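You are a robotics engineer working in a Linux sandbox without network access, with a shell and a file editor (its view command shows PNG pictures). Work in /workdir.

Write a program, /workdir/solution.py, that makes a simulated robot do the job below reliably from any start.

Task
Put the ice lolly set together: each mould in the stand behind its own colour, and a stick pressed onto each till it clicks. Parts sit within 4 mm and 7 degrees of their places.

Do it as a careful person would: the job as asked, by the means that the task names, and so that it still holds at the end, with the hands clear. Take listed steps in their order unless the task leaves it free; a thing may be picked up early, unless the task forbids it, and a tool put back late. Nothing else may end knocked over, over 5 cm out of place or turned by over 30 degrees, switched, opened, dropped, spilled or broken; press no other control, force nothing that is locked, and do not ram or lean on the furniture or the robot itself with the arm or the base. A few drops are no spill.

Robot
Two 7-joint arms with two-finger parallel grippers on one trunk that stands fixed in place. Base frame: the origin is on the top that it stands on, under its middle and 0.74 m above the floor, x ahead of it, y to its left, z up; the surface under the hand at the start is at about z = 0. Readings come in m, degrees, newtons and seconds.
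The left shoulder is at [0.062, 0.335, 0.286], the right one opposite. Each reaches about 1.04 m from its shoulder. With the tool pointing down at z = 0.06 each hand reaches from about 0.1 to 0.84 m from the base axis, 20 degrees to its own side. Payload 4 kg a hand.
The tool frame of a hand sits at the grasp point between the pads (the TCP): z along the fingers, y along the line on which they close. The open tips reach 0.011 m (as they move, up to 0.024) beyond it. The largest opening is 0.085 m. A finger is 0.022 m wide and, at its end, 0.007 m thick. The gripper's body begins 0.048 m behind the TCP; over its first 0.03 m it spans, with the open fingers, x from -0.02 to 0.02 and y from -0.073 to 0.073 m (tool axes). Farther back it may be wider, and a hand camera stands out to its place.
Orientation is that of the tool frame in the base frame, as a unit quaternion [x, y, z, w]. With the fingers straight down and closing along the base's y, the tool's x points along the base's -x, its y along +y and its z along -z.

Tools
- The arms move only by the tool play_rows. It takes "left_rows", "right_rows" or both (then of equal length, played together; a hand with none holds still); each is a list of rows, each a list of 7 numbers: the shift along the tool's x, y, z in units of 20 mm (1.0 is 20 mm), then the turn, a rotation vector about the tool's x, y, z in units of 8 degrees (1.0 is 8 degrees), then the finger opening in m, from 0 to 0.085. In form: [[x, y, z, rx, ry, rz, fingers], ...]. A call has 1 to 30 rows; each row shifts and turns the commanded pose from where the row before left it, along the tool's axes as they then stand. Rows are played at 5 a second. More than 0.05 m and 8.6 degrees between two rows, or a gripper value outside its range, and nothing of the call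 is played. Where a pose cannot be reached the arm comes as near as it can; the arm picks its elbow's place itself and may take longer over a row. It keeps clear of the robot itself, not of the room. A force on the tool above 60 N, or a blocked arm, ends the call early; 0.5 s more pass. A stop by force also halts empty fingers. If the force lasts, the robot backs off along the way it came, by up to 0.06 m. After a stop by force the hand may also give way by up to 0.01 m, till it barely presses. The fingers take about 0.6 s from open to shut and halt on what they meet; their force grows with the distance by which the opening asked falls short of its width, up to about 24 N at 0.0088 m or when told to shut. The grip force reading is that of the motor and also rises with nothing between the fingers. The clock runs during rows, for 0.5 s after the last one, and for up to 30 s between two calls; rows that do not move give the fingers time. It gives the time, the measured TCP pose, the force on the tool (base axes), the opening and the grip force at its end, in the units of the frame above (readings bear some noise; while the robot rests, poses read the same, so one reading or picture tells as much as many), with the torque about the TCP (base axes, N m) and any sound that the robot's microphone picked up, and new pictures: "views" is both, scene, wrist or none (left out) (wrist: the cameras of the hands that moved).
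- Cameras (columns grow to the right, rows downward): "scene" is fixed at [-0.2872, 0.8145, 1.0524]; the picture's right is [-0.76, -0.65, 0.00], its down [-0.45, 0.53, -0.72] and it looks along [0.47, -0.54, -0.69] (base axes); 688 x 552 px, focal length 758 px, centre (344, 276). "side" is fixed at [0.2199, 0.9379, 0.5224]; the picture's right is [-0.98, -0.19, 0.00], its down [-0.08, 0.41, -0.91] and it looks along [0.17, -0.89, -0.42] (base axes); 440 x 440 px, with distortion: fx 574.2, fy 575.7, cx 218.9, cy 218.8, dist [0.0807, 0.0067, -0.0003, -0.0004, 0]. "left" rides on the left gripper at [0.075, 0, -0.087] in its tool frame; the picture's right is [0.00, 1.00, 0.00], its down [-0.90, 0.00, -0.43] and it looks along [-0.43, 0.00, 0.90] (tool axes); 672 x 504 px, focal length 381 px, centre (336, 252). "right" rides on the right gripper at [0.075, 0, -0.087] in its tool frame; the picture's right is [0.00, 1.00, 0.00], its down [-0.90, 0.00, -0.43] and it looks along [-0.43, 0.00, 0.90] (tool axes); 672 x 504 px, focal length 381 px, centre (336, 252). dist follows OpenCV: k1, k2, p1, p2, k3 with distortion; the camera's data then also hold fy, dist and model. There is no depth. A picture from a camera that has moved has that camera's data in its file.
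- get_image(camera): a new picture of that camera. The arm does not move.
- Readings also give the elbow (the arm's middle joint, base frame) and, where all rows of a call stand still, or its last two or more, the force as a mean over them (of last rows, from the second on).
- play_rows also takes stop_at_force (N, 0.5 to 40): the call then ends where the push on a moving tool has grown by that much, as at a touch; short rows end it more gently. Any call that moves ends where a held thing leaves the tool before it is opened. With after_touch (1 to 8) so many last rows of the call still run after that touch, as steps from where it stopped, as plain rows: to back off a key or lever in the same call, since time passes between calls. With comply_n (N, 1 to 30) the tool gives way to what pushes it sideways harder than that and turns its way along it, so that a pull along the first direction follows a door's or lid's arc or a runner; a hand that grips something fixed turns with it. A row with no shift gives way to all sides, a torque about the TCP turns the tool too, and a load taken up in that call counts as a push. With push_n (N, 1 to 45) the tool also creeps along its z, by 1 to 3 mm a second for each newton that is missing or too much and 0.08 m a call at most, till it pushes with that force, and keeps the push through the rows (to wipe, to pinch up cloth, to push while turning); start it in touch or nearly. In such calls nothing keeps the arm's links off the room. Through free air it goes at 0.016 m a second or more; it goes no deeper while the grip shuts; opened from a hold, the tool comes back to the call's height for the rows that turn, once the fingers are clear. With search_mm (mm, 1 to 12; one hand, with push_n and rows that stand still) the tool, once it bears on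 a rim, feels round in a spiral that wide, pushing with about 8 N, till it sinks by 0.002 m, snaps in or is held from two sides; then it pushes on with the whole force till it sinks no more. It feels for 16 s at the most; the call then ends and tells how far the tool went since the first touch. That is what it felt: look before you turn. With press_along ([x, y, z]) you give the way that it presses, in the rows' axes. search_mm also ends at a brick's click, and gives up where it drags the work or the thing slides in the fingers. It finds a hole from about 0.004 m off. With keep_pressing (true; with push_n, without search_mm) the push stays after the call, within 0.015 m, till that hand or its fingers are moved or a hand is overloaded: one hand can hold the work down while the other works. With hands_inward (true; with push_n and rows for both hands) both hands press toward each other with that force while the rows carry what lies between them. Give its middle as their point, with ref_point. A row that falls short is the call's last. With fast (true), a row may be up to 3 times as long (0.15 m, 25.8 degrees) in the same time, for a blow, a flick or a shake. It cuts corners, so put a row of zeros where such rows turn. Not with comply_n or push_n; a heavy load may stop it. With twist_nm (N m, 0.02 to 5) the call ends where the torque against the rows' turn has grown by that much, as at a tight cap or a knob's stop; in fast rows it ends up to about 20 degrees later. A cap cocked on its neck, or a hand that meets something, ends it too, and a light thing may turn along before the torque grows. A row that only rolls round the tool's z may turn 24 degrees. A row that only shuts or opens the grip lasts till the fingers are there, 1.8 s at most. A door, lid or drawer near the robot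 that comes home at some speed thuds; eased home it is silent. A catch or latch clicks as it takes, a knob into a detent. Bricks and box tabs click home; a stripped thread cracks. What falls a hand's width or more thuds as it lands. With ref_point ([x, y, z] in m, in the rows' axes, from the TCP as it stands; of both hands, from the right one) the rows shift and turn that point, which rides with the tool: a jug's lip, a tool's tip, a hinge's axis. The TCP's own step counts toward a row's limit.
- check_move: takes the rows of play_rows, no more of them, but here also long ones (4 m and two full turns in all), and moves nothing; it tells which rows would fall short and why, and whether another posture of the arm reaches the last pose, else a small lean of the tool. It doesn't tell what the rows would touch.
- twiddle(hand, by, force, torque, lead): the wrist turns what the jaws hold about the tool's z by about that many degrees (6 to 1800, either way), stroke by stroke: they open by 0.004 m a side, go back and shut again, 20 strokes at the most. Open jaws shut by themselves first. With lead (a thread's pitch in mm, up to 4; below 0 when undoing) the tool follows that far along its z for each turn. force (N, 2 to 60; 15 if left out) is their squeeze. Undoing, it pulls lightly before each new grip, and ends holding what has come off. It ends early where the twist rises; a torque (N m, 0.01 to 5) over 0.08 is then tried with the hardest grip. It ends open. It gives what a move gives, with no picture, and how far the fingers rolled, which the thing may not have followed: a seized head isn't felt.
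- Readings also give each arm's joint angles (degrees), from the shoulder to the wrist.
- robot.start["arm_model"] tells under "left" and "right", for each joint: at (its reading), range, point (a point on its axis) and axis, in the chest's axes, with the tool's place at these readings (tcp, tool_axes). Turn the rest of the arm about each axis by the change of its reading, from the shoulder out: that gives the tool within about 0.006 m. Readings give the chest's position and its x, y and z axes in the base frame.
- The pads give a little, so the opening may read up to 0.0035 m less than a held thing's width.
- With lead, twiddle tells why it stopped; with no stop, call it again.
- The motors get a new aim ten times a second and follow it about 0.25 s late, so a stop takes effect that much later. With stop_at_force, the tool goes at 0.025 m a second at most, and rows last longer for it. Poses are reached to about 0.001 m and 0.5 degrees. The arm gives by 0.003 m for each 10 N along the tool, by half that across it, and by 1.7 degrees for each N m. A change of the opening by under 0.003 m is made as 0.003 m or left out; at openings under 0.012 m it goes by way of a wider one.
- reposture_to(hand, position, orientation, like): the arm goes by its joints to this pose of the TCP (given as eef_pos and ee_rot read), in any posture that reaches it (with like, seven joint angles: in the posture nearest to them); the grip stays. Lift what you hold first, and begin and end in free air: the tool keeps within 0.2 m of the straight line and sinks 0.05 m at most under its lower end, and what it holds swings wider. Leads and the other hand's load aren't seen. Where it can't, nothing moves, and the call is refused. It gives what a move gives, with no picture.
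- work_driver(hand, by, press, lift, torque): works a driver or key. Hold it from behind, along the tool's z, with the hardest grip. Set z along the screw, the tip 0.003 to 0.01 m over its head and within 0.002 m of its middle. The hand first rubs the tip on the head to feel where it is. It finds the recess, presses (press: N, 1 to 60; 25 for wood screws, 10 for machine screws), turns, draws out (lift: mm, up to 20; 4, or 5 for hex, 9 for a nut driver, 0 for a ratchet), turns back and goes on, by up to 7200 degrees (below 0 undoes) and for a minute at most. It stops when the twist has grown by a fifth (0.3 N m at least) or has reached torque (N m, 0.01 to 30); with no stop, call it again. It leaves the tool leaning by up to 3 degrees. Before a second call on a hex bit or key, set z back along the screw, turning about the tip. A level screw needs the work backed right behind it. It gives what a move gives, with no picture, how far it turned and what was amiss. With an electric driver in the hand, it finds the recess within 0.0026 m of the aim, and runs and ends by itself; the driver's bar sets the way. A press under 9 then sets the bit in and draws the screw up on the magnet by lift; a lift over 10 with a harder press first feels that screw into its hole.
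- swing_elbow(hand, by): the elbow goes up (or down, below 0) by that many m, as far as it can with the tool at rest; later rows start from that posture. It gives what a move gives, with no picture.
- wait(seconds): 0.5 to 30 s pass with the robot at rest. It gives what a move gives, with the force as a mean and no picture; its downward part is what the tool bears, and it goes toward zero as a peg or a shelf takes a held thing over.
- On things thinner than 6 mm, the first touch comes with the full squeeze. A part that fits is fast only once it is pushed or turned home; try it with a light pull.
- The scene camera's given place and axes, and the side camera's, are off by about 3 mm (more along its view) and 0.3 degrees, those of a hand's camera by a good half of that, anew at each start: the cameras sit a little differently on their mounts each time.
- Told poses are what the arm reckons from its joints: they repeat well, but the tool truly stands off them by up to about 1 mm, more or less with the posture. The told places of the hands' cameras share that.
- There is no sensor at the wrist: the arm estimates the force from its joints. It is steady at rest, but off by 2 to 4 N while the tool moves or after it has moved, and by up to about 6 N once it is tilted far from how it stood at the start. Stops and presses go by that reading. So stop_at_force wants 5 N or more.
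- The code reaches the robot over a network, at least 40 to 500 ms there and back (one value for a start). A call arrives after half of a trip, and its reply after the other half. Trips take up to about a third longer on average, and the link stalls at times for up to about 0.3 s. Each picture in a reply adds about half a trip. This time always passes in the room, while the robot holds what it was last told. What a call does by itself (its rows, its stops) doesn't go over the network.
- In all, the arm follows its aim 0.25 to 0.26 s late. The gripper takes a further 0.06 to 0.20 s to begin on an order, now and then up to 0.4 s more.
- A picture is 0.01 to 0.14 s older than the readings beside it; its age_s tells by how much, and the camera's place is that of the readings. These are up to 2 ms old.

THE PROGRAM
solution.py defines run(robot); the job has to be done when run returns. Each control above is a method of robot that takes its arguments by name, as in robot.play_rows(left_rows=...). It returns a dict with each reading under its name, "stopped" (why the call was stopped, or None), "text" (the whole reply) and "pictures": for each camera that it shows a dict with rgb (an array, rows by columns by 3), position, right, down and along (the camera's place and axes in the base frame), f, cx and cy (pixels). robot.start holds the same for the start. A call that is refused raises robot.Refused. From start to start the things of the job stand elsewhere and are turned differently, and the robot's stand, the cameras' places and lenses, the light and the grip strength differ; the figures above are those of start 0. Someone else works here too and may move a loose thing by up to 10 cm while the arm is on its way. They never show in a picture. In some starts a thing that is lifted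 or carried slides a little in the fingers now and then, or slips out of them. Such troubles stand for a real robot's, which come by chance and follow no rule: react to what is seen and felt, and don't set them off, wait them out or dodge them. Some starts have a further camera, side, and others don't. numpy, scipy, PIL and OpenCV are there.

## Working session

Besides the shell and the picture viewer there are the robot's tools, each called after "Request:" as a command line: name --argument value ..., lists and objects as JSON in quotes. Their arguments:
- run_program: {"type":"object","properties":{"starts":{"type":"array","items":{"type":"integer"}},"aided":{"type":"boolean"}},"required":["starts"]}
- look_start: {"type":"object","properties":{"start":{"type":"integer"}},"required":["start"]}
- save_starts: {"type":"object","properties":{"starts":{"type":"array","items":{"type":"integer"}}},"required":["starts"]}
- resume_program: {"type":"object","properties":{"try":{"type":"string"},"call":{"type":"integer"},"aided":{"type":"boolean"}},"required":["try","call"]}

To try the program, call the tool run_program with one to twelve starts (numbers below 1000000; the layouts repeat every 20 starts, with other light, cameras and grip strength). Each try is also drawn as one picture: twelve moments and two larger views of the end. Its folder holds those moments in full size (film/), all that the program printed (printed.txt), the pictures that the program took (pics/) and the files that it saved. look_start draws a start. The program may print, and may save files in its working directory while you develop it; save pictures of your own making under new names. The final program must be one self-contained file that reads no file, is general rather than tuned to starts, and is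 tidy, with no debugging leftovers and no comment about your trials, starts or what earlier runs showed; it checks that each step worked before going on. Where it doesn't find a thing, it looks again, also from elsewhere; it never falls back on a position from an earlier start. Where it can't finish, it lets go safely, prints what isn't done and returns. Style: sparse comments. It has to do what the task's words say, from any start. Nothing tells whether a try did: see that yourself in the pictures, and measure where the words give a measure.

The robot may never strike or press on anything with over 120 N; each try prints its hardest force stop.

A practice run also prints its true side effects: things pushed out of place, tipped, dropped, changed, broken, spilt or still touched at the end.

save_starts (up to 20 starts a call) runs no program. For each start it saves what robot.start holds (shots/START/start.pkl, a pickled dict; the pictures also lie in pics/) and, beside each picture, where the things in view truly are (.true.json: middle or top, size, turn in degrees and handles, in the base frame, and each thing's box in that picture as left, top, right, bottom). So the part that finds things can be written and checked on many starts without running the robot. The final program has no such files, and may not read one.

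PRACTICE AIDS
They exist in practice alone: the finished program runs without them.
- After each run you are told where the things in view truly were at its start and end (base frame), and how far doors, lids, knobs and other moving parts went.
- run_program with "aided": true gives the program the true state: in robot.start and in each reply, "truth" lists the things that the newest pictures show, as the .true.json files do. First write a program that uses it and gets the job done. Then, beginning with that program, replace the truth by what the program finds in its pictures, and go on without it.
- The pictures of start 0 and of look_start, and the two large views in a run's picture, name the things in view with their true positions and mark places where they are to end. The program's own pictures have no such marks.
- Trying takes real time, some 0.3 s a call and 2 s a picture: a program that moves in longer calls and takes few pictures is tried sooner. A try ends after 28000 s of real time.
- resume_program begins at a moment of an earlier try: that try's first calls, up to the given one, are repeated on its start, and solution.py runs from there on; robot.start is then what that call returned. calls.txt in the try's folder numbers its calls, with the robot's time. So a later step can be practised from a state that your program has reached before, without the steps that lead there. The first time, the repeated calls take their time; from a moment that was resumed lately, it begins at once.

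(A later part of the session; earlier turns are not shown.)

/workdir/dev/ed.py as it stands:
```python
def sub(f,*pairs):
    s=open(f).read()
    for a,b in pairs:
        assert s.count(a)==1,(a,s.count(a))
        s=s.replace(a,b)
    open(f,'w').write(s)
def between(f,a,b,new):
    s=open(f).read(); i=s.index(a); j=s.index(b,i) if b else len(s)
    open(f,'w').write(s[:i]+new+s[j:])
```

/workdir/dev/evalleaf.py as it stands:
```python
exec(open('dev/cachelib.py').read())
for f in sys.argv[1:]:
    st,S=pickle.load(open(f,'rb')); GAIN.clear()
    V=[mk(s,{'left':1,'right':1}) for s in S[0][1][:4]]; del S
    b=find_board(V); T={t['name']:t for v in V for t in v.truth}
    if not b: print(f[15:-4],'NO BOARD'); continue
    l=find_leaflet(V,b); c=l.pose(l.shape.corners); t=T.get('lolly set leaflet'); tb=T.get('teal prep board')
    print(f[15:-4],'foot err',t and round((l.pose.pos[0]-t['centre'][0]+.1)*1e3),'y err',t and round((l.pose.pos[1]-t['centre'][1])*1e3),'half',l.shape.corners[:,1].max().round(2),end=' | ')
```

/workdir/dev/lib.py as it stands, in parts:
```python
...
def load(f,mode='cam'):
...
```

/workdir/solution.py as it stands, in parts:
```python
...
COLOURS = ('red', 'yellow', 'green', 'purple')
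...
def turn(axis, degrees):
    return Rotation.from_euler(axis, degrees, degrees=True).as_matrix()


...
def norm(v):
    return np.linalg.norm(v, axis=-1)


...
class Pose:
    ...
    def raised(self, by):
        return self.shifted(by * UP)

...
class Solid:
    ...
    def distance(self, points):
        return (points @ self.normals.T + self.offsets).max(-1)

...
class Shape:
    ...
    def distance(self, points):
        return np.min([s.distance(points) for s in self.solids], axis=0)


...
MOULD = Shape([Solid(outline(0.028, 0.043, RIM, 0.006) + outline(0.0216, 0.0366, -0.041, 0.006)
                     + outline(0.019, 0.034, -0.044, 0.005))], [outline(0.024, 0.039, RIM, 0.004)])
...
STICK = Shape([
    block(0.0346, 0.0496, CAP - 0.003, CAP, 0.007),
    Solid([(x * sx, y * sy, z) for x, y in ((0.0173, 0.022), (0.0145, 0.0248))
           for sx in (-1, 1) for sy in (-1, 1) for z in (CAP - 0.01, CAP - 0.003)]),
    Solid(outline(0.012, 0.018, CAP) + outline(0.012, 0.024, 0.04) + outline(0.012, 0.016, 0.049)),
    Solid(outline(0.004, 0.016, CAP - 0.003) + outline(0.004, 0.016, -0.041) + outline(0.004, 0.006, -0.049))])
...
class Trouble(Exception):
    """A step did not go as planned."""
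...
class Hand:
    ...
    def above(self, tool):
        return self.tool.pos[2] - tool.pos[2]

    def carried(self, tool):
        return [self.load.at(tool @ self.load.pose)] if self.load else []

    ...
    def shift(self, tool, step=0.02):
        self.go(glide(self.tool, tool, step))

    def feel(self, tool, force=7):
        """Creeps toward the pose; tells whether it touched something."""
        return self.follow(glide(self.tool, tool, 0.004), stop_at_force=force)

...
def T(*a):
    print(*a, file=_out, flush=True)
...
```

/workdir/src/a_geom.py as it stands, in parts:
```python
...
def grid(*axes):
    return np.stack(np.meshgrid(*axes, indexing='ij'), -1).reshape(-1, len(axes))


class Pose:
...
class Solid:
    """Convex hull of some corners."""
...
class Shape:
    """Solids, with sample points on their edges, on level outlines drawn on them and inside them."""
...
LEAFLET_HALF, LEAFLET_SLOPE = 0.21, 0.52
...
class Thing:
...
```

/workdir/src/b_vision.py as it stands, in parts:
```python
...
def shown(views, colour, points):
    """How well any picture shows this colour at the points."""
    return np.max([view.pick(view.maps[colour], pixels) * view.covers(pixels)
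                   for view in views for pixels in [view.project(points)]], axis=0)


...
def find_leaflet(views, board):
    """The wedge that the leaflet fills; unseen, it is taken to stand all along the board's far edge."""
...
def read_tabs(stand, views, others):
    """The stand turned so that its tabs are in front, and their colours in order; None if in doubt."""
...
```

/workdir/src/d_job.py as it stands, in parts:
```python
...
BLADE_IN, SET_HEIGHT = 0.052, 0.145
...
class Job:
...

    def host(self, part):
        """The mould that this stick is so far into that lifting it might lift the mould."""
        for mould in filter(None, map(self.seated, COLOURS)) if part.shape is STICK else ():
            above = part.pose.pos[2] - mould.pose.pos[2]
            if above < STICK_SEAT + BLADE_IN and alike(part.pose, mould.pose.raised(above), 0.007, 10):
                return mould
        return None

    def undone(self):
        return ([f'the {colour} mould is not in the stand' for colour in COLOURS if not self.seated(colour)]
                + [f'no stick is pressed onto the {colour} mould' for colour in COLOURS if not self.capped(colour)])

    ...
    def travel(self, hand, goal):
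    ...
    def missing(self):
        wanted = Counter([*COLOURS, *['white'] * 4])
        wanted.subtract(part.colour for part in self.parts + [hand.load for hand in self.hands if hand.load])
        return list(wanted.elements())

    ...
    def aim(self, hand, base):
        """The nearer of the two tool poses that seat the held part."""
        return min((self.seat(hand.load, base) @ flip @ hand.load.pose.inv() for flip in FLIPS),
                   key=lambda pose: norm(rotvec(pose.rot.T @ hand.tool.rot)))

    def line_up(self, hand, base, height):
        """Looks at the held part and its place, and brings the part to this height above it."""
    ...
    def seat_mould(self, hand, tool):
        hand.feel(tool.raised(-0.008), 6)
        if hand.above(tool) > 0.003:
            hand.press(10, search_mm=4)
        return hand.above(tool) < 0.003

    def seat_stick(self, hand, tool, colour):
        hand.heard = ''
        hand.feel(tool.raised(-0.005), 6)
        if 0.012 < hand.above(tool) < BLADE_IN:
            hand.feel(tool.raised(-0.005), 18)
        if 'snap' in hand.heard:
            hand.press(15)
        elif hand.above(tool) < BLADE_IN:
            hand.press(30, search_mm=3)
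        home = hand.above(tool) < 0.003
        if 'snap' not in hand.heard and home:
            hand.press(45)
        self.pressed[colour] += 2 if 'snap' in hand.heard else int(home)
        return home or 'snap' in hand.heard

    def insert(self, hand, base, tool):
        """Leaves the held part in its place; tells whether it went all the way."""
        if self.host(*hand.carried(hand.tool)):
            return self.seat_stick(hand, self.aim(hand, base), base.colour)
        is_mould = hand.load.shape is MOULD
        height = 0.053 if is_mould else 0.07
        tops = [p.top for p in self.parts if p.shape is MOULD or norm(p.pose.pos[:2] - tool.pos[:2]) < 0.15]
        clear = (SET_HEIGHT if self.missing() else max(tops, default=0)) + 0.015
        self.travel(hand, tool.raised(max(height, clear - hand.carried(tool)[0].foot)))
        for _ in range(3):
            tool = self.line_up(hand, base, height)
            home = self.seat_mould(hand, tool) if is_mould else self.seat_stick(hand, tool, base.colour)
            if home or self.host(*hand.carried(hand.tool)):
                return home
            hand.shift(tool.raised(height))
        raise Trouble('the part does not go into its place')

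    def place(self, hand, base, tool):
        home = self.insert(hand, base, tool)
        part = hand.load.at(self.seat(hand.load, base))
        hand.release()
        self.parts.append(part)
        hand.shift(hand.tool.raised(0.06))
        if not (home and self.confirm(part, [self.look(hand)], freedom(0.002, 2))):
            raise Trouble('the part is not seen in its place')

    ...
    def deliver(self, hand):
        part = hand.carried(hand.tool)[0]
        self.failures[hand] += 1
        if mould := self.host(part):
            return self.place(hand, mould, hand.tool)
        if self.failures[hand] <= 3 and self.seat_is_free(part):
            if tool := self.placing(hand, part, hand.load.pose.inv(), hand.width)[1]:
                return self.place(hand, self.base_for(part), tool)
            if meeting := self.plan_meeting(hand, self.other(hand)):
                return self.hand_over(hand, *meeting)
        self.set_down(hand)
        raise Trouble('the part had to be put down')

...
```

```bash
cd /workdir && export OMP_NUM_THREADS=1 OPENBLAS_NUM_THREADS=1 && python - <<'EOF'
exec(open('dev/ed.py').read())
between('src/b_vision.py','def find_leaflet(','def read_tabs(','''def find_leaflet(views, board):
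    """The wedge that the leaflet fills; unseen, it is taken to stand all along the board's far edge."""
    ys, foot, half = np.arange(-0.5, 0.5, 0.005), board.pose((0.15, 0, 0)), 0.6
    panel = np.array([[foot + (0.015 + LEAFLET_SLOPE * z, y, z) for z in np.linspace(0.005, 0.06, 12)] for y in ys])
    white, grey, ground = (shown(views, colour, panel).sum(1) for colour in ('white', 'grey', 'ground'))
    window = np.abs(ys) < LEAFLET_HALF
    scores = np.convolve((white + grey - 2 * ground) / (white + ground + 1), window / window.sum(), 'same')
    if scores.max() > 0.4:
        foot, half = foot + (0, ys[scores.argmax()], 0), LEAFLET_HALF + 0.025
        foot[0] += next((dx for dx in np.arange(0.05, 0, -0.002)
                         if shown(views, 'ground', foot + grid([dx], ys[window], [0])).mean() > 0.75), 0)
    wedge = [(x, y, z) for y in (-half, half) for x, z in ((0, 0), (0.27 * LEAFLET_SLOPE, 0.27), (0.21, 0))]
    return Thing(Shape([Solid(wedge)], step=0.03), Pose(foot), 'print')


''')
EOF
sed -i 's/    if scores.max() > 0.4:/    print(scores.max().round(2), end=" ")\n&/' src/b_vision.py
F="cache/025*.pkl cache/018_start14[0-689].pkl cache/017*.pkl cache/014*.pkl"
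python dev/evalleaf.py $F > /tmp/o1.txt & EXPO=245,245 python dev/evalleaf.py $F > /tmp/o2.txt; wait; sed -i '/print(scores.max/d' src/b_vision.py; cat /tmp/o1.txt; echo; echo; cat /tmp/o2.txt
```

```text
0.58 1000 foot err 2 y err -16 half 0.24 | 1.28 140 foot err 1 y err -4 half 0.24 | -0.28 141 foot err -29 y err -204 half 0.6 | 1.58 142 foot err 2 y err 0 half 0.24 | 1.32 143 foot err 3 y err -1 half 0.24 | 1.24 144 foot err 0 y err 4 half 0.24 | 1.48 145 foot err 1 y err 2 half 0.24 | -0.2 146 foot err -27 y err -117 half 0.6 | 1.25 148 foot err 2 y err 1 half 0.24 | 1.32 149 foot err -1 y err -2 half 0.24 | 1.31 100 foot err 0 y err -1 half 0.24 | -0.2 101 foot err -27 y err -204 half 0.6 | 1.62 104 foot err -1 y err 5 half 0.24 | -0.15 117 foot err -13 y err -198 half 0.6 | 0.94 118 foot err 3 y err -10 half 0.24 | -0.26 119 foot err -29 y err -234 half 0.6 | 1.62 135 foot err -2 y err 4 half 0.24 | 1.29 109 foot err -2 y err -1 half 0.24 | 1.11 110 foot err 4 y err 0 half 0.24 | 1.13 111 foot err 2 y err 0 half 0.24 | 0.93 112 foot err 2 y err 11 half 0.24 | 0.63 113 foot err 3 y err 5 half 0.24 | 0.63 114 foot err 2 y err 3 half 0.24 | 0.9 115 foot err 2 y err 4 half 0.24 | 1.72 116 foot err 1 y err 2 half 0.24 | 

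0.43 1000 foot err 1 y err -6 half 0.24 | 0.66 140 foot err 1 y err -4 half 0.24 | -0.31 141 foot err -29 y err -203 half 0.6 | 1.53 142 foot err 2 y err 1 half 0.24 | 0.69 143 foot err 1 y err -1 half 0.24 | 1.01 144 foot err 0 y err 5 half 0.24 | 1.04 145 foot err 2 y err 2 half 0.24 | -0.48 146 foot err -27 y err -117 half 0.6 | 0.71 148 foot err 2 y err 1 half 0.24 | 0.76 149 foot err -1 y err -2 half 0.24 | 0.66 100 foot err 0 y err -1 half 0.24 | 0.05 101 foot err -27 y err -204 half 0.6 | 1.15 104 foot err -1 y err 5 half 0.24 | -0.2 117 foot err -12 y err -199 half 0.6 | 0.79 118 foot err 3 y err -10 half 0.24 | -0.13 119 foot err -29 y err -235 half 0.6 | 1.41 135 foot err -2 y err 4 half 0.24 | 0.77 109 foot err -2 y err -1 half 0.24 | 0.89 110 foot err 4 y err 0 half 0.24 | 0.73 111 foot err 2 y err 0 half 0.24 | 0.79 112 foot err 2 y err 12 half 0.24 | 0.18 113 foot err -21 y err -289 half 0.6 | 0.17 114 foot err -16 y err -202 half 0.6 | 0.89 115 foot err -2 y err 10 half 0.24 | 1.35 116 foot err 1 y err 7 half 0.24 | 
```

```bash
cd /workdir && export OMP_NUM_THREADS=1 OPENBLAS_NUM_THREADS=1 && sed -i 's/foot + (0.015 + LEAFLET_SLOPE \* z, y, z) for z in np.linspace(0.005, 0.06, 12)/foot + (0.035 + LEAFLET_SLOPE * z, y, z) for z in np.linspace(0, 0.04, 12)/' src/b_vision.py
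sed -i 's/    if scores.max() > 0.4:/    print(scores.max().round(2), end=" ")\n&/' src/b_vision.py
F="cache/025*.pkl cache/018_start14[0-689].pkl cache/017*.pkl cache/014*.pkl"
python dev/evalleaf.py $F > /tmp/o1.txt & EXPO=245,245 python dev/evalleaf.py $F > /tmp/o2.txt; wait; sed -i '/print(scores.max/d' src/b_vision.py; sed 's/foot err //g; s/ y err//g; s/ half//g' /tmp/o1.txt; echo; echo; sed 's/foot err //g; s/ y err//g; s/ half//g' /tmp/o2.txt
```

```text
0.0 1000 -10 -186 0.6 | 0.0 140 -9 -184 0.6 | 1.73 141 3 1 0.24 | 1.58 142 2 0 0.24 | 0.0 143 -11 -206 0.6 | 1.33 144 0 4 0.24 | 1.67 145 1 17 0.24 | 1.19 146 1 3 0.24 | 0.0 148 -8 -214 0.6 | 0.0 149 -5 -217 0.6 | 0.0 100 -10 -186 0.6 | 1.37 101 5 1 0.24 | 1.74 104 -1 15 0.24 | 0.0 117 -13 -198 0.6 | 0.0 118 3 -200 0.6 | 1.37 119 3 6 0.24 | 1.68 135 -2 4 0.24 | 0.0 109 -6 -216 0.6 | 0.0 110 4 -200 0.6 | 1.28 111 2 15 0.24 | 0.0 112 2 -199 0.6 | 1.65 113 3 -5 0.24 | 0.19 114 -16 -202 0.6 | 1.0 115 2 19 0.24 | 1.71 116 1 2 0.24 | 

0.0 1000 -9 -186 0.6 | 0.0 140 -9 -184 0.6 | 0.93 141 3 2 0.24 | 1.51 142 2 1 0.24 | 0.0 143 -11 -206 0.6 | 1.3 144 0 5 0.24 | 1.46 145 2 2 0.24 | 0.72 146 1 3 0.24 | 0.0 148 -8 -214 0.6 | 0.0 149 -5 -217 0.6 | 0.0 100 -10 -186 0.6 | 0.96 101 5 1 0.24 | 1.55 104 -1 0 0.24 | 0.0 117 -12 -199 0.6 | 0.0 118 3 -200 0.6 | 0.91 119 3 5 0.24 | 1.57 135 -2 4 0.24 | 0.0 109 -6 -216 0.6 | 0.0 110 4 -200 0.6 | 1.13 111 2 15 0.24 | 0.0 112 2 -198 0.6 | 1.06 113 3 -9 0.24 | 0.09 114 -16 -202 0.6 | 0.98 115 -2 20 0.24 | 1.48 116 1 -3 0.24 | 
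```

```bash
cd /workdir && export OMP_NUM_THREADS=1 OPENBLAS_NUM_THREADS=1 && python - <<'EOF'
exec(open('dev/ed.py').read())
between('src/b_vision.py','def find_leaflet(','def read_tabs(','''def find_leaflet(views, board):
    """The wedge that the leaflet fills; unseen, it is taken to stand all along the board's far edge."""
    ys, foot, half = np.arange(-0.5, 0.5, 0.005), board.pose((0.15, 0, 0)), 0.6
    panel = np.array([[(LEAFLET_SLOPE * z, y, z) for z in np.linspace(0.003, 0.05, 12)] for y in ys])
    window, scores = np.abs(ys) < LEAFLET_HALF, 0
    for dx in (0.012, 0.024, 0.036):
        white, grey, ground = (shown(views, c, foot + panel + (dx, 0, 0)).sum(1) for c in ('white', 'grey', 'ground'))
        paper = (white + grey - 2 * ground) / (white + ground + 1)
        scores = np.maximum(scores, np.convolve(paper, window / window.sum(), 'same'))
    if scores.max() > 0.4:
        foot, half = foot + (0, ys[scores.argmax()], 0), LEAFLET_HALF + 0.025
        foot[0] += next((dx for dx in np.arange(0.05, 0, -0.002)
                         if shown(views, 'ground', foot + grid([dx], ys[window], [0])).mean() > 0.75), 0) - 0.003
    wedge = [(x, y, z) for y in (-half, half) for x, z in ((0, 0), (0.27 * LEAFLET_SLOPE, 0.27), (0.21, 0))]
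    return Thing(Shape([Solid(wedge)], step=0.03), Pose(foot), 'print')


''')
EOF
sed -i 's/    if scores.max() > 0.4:/    print(scores.max().round(2), end=" ")\n&/' src/b_vision.py
F="cache/025*.pkl cache/018_start14[0-689].pkl cache/017*.pkl cache/014*.pkl"
python dev/evalleaf.py $F > /tmp/o1.txt & EXPO=245,245 python dev/evalleaf.py $F > /tmp/o2.txt; wait; sed -i '/print(scores.max/d' src/b_vision.py; sed 's/foot err //g; s/ y err//g; s/ half//g' /tmp/o1.txt; echo; echo; sed 's/foot err //g; s/ y err//g; s/ half//g' /tmp/o2.txt
```

```text
0.44 1000 -1 -11 0.24 | 0.98 140 -2 1 0.24 | 1.65 141 0 6 0.24 | 1.62 142 -1 0 0.24 | 1.32 143 0 4 0.24 | 1.41 144 -3 9 0.24 | 1.74 145 -2 7 0.24 | 1.18 146 -2 3 0.24 | 1.28 148 -1 1 0.24 | 1.48 149 -4 8 0.24 | 0.92 100 -3 -1 0.24 | 1.27 101 2 -4 0.24 | 1.76 104 -4 5 0.24 | 0.0 117 -13 -198 0.6 | 1.12 118 0 -5 0.24 | 1.28 119 0 6 0.24 | 1.63 135 -5 4 0.24 | 1.52 109 -5 9 0.24 | 1.4 110 1 10 0.24 | 1.45 111 -1 5 0.24 | 1.2 112 -1 11 0.24 | 1.59 113 0 0 0.24 | 1.44 114 -1 3 0.24 | 1.07 115 -1 19 0.24 | 1.75 116 -2 2 0.24 | 

0.15 1000 -9 -186 0.6 | 0.42 140 -2 -4 0.24 | 0.93 141 0 2 0.24 | 1.56 142 -1 1 0.24 | 0.75 143 -2 4 0.24 | 1.33 144 -3 5 0.24 | 1.46 145 -1 2 0.24 | 0.78 146 -2 3 0.24 | 0.7 148 -3 51 0.24 | 0.79 149 -4 8 0.24 | 0.42 100 -3 -1 0.24 | 0.87 101 2 1 0.24 | 1.54 104 -4 0 0.24 | 0.0 117 -12 -199 0.6 | 0.86 118 0 10 0.24 | 0.92 119 0 5 0.24 | 1.5 135 -5 4 0.24 | 0.85 109 -5 9 0.24 | 0.98 110 1 5 0.24 | 1.13 111 -1 15 0.24 | 0.77 112 -1 12 0.24 | 1.07 113 0 -9 0.24 | 0.77 114 -1 3 0.24 | 1.02 115 -5 20 0.24 | 1.47 116 -2 2 0.24 | 
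```

```bash
cd /workdir && python - <<'EOF'
exec(open('dev/ed.py').read())
between('src/d_job.py','    def host(self, part):','    def undone(self):','''    def host(self, part):
        """The mould that this stick's blade is in; lifting the stick out might lift that mould too."""
        moulds = filter(None, map(self.seated, COLOURS)) if part.shape is STICK else ()
        return next((mould for mould in moulds if mould.distance(part.pose((0, 0, -0.043))) < 0), None)

''')
between('src/d_job.py','    def seat_stick(self','    def place(self','''    def seat_stick(self, hand, tool, colour):
        hand.heard = ''
        hand.feel(tool.raised(-0.005), 6)
        if 0.012 < hand.above(tool) < BLADE_IN:
            hand.feel(tool.raised(-0.005), 18)
        if 'snap' in hand.heard:
            hand.press(15)
        elif hand.above(tool) < BLADE_IN:
            hand.press(30, search_mm=3)
        if 'snap' not in hand.heard and 0.003 < hand.above(tool) < BLADE_IN:
            hand.shift(tool.raised(hand.above(tool) + 0.002))
            hand.press(30, search_mm=9)
        home = hand.above(tool) < 0.003
        if 'snap' not in hand.heard and home:
            hand.press(45)
        self.pressed[colour] += 2 if 'snap' in hand.heard else int(home)
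        return home or 'snap' in hand.heard

    def reseat(self, hand, mould):
        """Straightens a stick where it stands in a mould, and presses it home."""
        tool = self.aim(hand, mould)
        hand.shift(hand.tool.raised(0.01))
        hand.feel(tool.raised(max(hand.above(tool), 0.012)), 12)
        return self.seat_stick(hand, tool, mould.colour)

    def insert(self, hand, base, tool):
        """Brings the held part into its place; tells whether it went all the way."""
        is_mould = hand.load.shape is MOULD
        height = 0.053 if is_mould else 0.07
        tops = [p.top for p in self.parts if p.shape is MOULD or norm(p.pose.pos[:2] - tool.pos[:2]) < 0.15]
        clear = (SET_HEIGHT if self.missing() else max(tops, default=0)) + 0.015
        self.travel(hand, tool.raised(max(height, clear - hand.carried(tool)[0].foot)))
        for _ in range(3):
            tool = self.line_up(hand, base, height)
            home = self.seat_mould(hand, tool) if is_mould else self.seat_stick(hand, tool, base.colour)
            if home or self.host(*hand.carried(hand.tool)):
                return home
            hand.shift(tool.raised(height))
        raise Trouble('the part does not go into its place')

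''')
sub('src/d_job.py',
("""    def place(self, hand, base, tool):
        home = self.insert(hand, base, tool)
        part""","""    def place(self, hand, base, tool=None):
        home = self.insert(hand, base, tool) if tool else self.reseat(hand, base)
        part"""),
("self.place(hand, mould, hand.tool)","self.place(hand, mould)"))
EOF
cat > dev/offsets.py <<'EOF'

# ---- experiment: aim errors for the first try at each stick (stand frame, mm)
OFFS = __OFFS__; WIDE = __WIDE__
_seat, _press = Job.seat_stick, Hand.press
_first = {}
def seat_stick(self, hand, tool, colour):
    _first['now'] = colour not in _first
    if colour not in _first:
        dx, dy, yaw = _first[colour] = OFFS[len(_first) - 1]
        tool = Pose(tool.pos + self.stand.pose.rot @ [dx / 1e3, dy / 1e3, 0], turn('z', yaw) @ tool.rot)
        hand.shift(tool.raised(hand.above(tool))); T('   OFFSET', dx, dy, yaw)
    return _seat(self, hand, tool, colour)
def press(self, force, **o):
    if o.get('search_mm', 0) > 4 and _first['now'] and not WIDE: return
    t0, p0 = self.reading['clock'], self.tool.pos
    _press(self, force, **o); T('   press', force, o, round(self.reading['clock'] - t0), 's', (self.tool.pos - p0) * 1e3, self.heard)
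Job.seat_stick, Hand.press = seat_stick, press
EOF
./mk.sh 0; sed 's/__OFFS__/[(5,0,0),(0,5,0),(-5,-5,0),(0,-8,0)]/; s/__WIDE__/True/' dev/offsets.py >> solution.py; python -c "import solution"; grep -n "place \|pick white" runs/025_start1006/trace.txt | cut -c1-60 | sed -n 6,11p
```

```text
34:  [57] place 1.1s [0.37, 0.42, 0.7] err [ 0.7 -1.7 -0. ] 
39:142s [63] place red left
45:  [73] place 1.1s [0.49, 0.61, 0.75] err [-1. -1. -0.] ti
47:159s [73] pick white right w 0.012 cost 0.0 top True lean
50:171s [78] place white right
55:  [87] place 0.4s [0.47] err [ 0.2  0.2 -0. ] tilt 0 dyaw
```

Request:
resume_program --try "runs/025_start1006" --call 73 --aided true

```text
start 1006: the program ran to its end; ended at 776 s after 210 calls; force stops 0; side effects: none; picture: runs/029_start1006/film.png
truly, at the start (base frame, m): lolly stand middle [0.314, 0.044, 0.031], turned -5.0 degrees; red lolly mould middle [0.362, 0.312, 0.052], turned -88.0 degrees; yellow lolly mould middle [0.256, 0.198, 0.052], turned -88.0 degrees; green lolly mould middle [0.247, 0.298, 0.052], turned -88.0 degrees; purple lolly mould middle [0.356, 0.209, 0.052], turned -111.0 degrees; lolly stick middle [0.259, -0.262, 0.063], turned 2.0 degrees; lolly stick middle [0.305, -0.26, 0.063], turned 2.0 degrees; lolly stick middle [0.352, -0.258, 0.063], turned 2.0 degrees; lolly stick middle [0.399, -0.257, 0.063], turned 2.0 degrees; lolly set leaflet middle [0.595, 0.123, 0.133], turned -88.0 degrees; stick rest middle [0.329, -0.259, 0.039], turned -88.0 degrees; teal prep board middle [0.319, 0.001, 0.004], turned -88.0 degrees
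truly, at the end (base frame, m): lolly stand middle [0.315, 0.043, 0.031], turned -4.0 degrees; red lolly mould middle [0.235, 0.047, 0.057], turned 176.0 degrees; yellow lolly mould middle [0.289, 0.044, 0.057], turned 176.0 degrees; green lolly mould middle [0.343, 0.04, 0.057], turned 176.0 degrees; purple lolly mould middle [0.397, 0.037, 0.057], turned 176.0 degrees; lolly stick middle [0.343, 0.04, 0.092], turned -4.0 degrees; lolly stick middle [0.235, 0.047, 0.092], turned -4.0 degrees; lolly stick middle [0.289, 0.044, 0.092], turned -4.0 degrees; lolly stick middle [0.397, 0.037, 0.092], turned -4.0 degrees; stick rest middle [0.33, -0.259, 0.039], turned -88.0 degrees
Looking again: the part is not seen in its place.
Looking again: the part is not seen in its place.
Looking again: the part is not seen in its place.
Looking again: the part is not seen in its place.
The set is put together.
```

```bash
cd /workdir; d=$(ls -d runs/* | tail -1); echo $d; grep "OFFSET\|press \|seat_stick\|!!\|place .*err\|END\|^      " $d/trace.txt | cut -c1-170
```

```text
runs/029_start1006
   OFFSET 5 0 0
   press 30 {'search_mm': 3} 17 s [ 2.6  0.5 -0.6] 
   press 30 {'search_mm': 9} 17 s [-5.  -3.9 -1.2] 
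  [24] seat_stick 0.0s False dz [ 0.4 -4.8  5.9] 
  !! [26] place Trouble('the part is not seen in its place')
   press 30 {'search_mm': 3} 4 s [-0.1 -0.8 -5.2] snap
  [46] seat_stick 0.0s True dz [ 0.6 -1.1 -1.4] snap
  [49] place 0.1s [0.49] err [-0.1 -0.3 -0. ] tilt 0 dyaw -0.2 [ 16  21 -54 115  21  55  14]
   OFFSET 0 5 0
   press 30 {'search_mm': 3} 17 s [-1.2  2.1 -2. ] 
   press 30 {'search_mm': 9} 17 s [ 5.3 -4.6  0.3] 
  [66] seat_stick 0.1s False dz [5.  0.1 5.7] 
  !! [69] place Trouble('the part is not seen in its place')
      white (0.2882,0.0486,0.0953) yaw -5 tilt 9 err [ 0.2  0.6 -0.7] tilt 10 parts 8
      white (0.2878,0.0476,0.0952) yaw 175 tilt 11 err [-0.2 -0.4 -0.8] tilt 10 parts 8
   press 30 {'search_mm': 3} 5 s [ 1.  -3.5 -5. ] snap
  [100] seat_stick 0.0s True dz [ 1.1 -3.5 -0.2] snap
  [103] place 0.1s [0.5] err [-0.5 -0.3 -0. ] tilt 0 dyaw -0.2 [ 20  33 -54 101  31  72   8]
   OFFSET -5 -5 0
   press 30 {'search_mm': 3} 17 s [ 3.1  0.1 -0.7] 
   press 30 {'search_mm': 9} 17 s [ 3.6 -4.  -0.1] 
  [120] seat_stick 0.1s False dz [-1.9 -8.1  6.9] 
  !! [123] place Trouble('the part is not seen in its place')
   press 30 {'search_mm': 3} 4 s [ 0.3  0.  -5.2] snap
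  [143] seat_stick 0.0s True dz [ 0.4 -0.2 -0.6] snap
  [146] place 0.1s [0.48] err [ 0.2 -0.5 -0. ] tilt 0 dyaw -0.2 [ 12  28 -48 103  24  59  25]
   OFFSET 0 -8 0
   press 30 {'search_mm': 3} 17 s [-0.5  2.8 -1.3] 
   press 30 {'search_mm': 9} 17 s [ 1.1 -4.9 -3.1] 
   press 45 {} 2 s [ 1.4  0.2 -3.1] 
  [164] seat_stick 0.1s True dz [  1.8 -12.3  -0.6] 
  !! [168] place Trouble('the part is not seen in its place')
      white (0.3963,0.0283,0.0942) yaw -4 tilt 11 err [0.3 0.3 0.2] tilt 10 parts 8
      white (0.3961,0.0275,0.0944) yaw -4 tilt 11 err [ 0.1 -0.5  0.4] tilt 10 parts 8
   press 30 {'search_mm': 3} 4 s [ 0.3 -0.7 -4.4] snap
  [195] seat_stick 0.0s True dz [ 0.3 -0.9  0.5] snap
  [198] place 0.1s [0.48] err [-0.1 -0.5 -0. ] tilt 0 dyaw -0.0 [ -2  34 -56 101  26  54  32]
END [] 776.3 cpu 42
```

```bash
cd /workdir && python - <<'EOF'
exec(open('dev/ed.py').read())
sub('src/d_job.py',
("""        if 'snap' not in hand.heard and 0.003 < hand.above(tool) < BLADE_IN:
            hand.shift(tool.raised(hand.above(tool) + 0.002))
            hand.press(30, search_mm=9)
""",""))
EOF
grep -B4 -A2 '!!' runs/025_start1002/trace.txt | cut -c1-200; ls runs/024_start1006/pics/*.png | wc -l
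```

```text
  [17] measure_load 0.1s [ 5.  -0.1 32.9] [0.63, 0.64] err [0.5 0.4 1.1] tilt 0 dyaw 0.2
  [17] refresh 0.0s white [0.63] err [-0.6  0.3  0. ] tilt 0 dyaw 0.5
  [20] measure_load 0.1s [ 4.8 -0.  33.1] [0.63, 0.63, 0.64, 0.66] err [ 0.4 -0.1  0.9] tilt 0 dyaw -0.4
  [20] refresh 0.0s white [0.58] err [-0.9  0.   0. ] tilt 0 dyaw 0.4
  !! [20] line_up Trouble('the stand is not where it was')
  [29] recognise 3.1s views 4 spots 0 order rygp [0.58, 0.58, 0.56, 0.56, 0.63, 0.69, 0.48, 0.51, 0.49, 0.51, 0.0, 0.09, 0.1, 0.13, 0.51, 0.57, 0.5] parts 7
71s [29] place yellow left
133
```

View /workdir/runs/024_start1006/film.png

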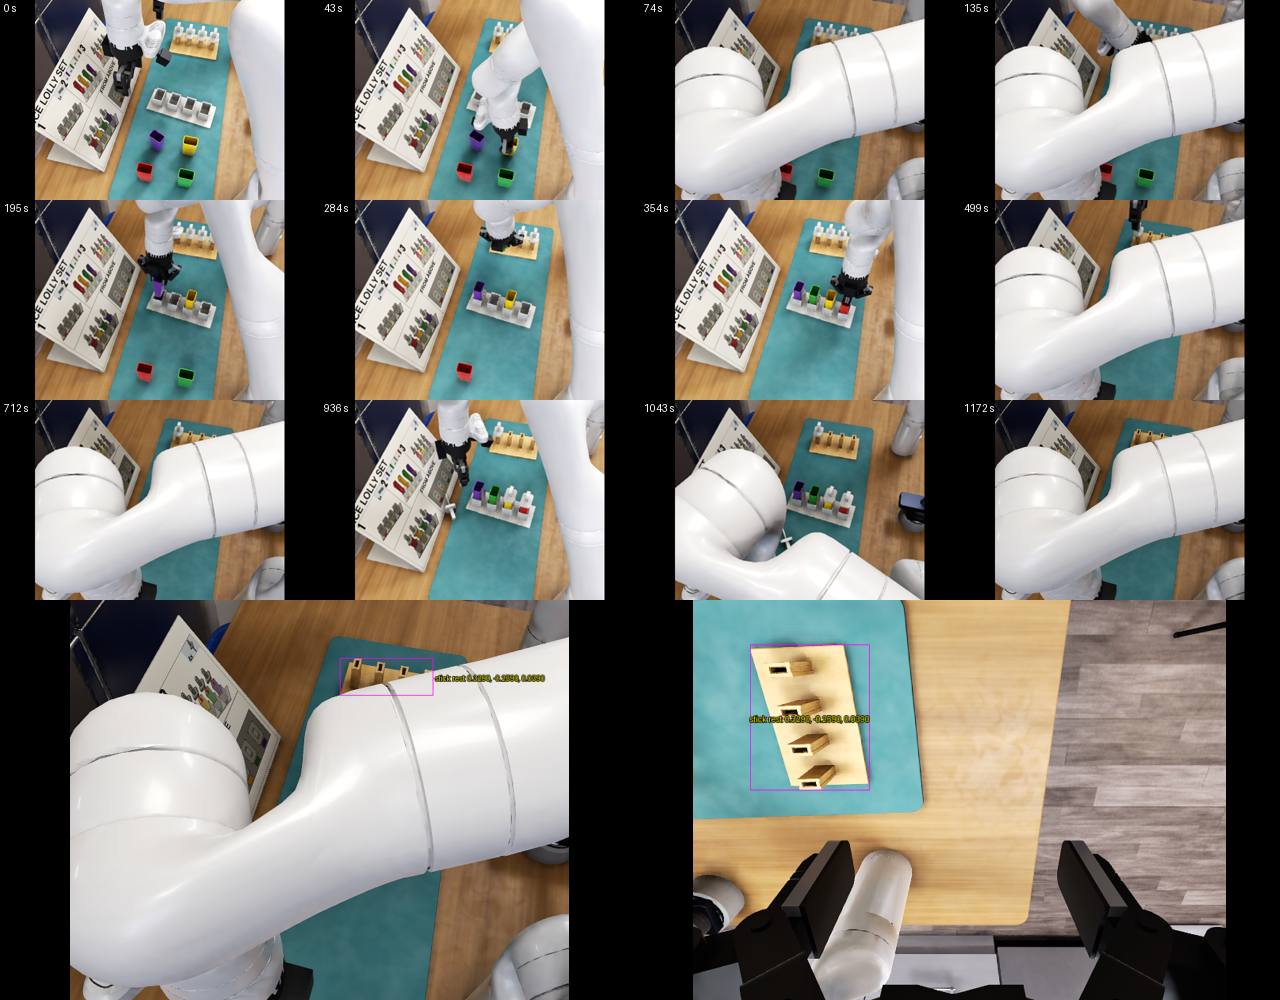

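```bash
cd /workdir && cat mk.sh && wc -l src/*.py && ls runs | tail -12
```

```text
#!/bin/bash
# mk.sh            -> clean solution ; mk.sh N -> with harness, N injected drops
cd /workdir; cat src/*.py > solution.py
if [ -n "$1" ]; then sed "s/__DROPS__/$1/" dev/harness.py >> solution.py; fi
python -c "import solution"
  269 src/a_geom.py
  332 src/b_vision.py
  206 src/c_hand.py
  575 src/d_job.py
 1382 total
024_start1002
024_start1003
024_start1004
024_start1005
024_start1006
024_start1007
024_start1008
024_start1009
025_start1000
025_start1002
025_start1006
029_start1006
```

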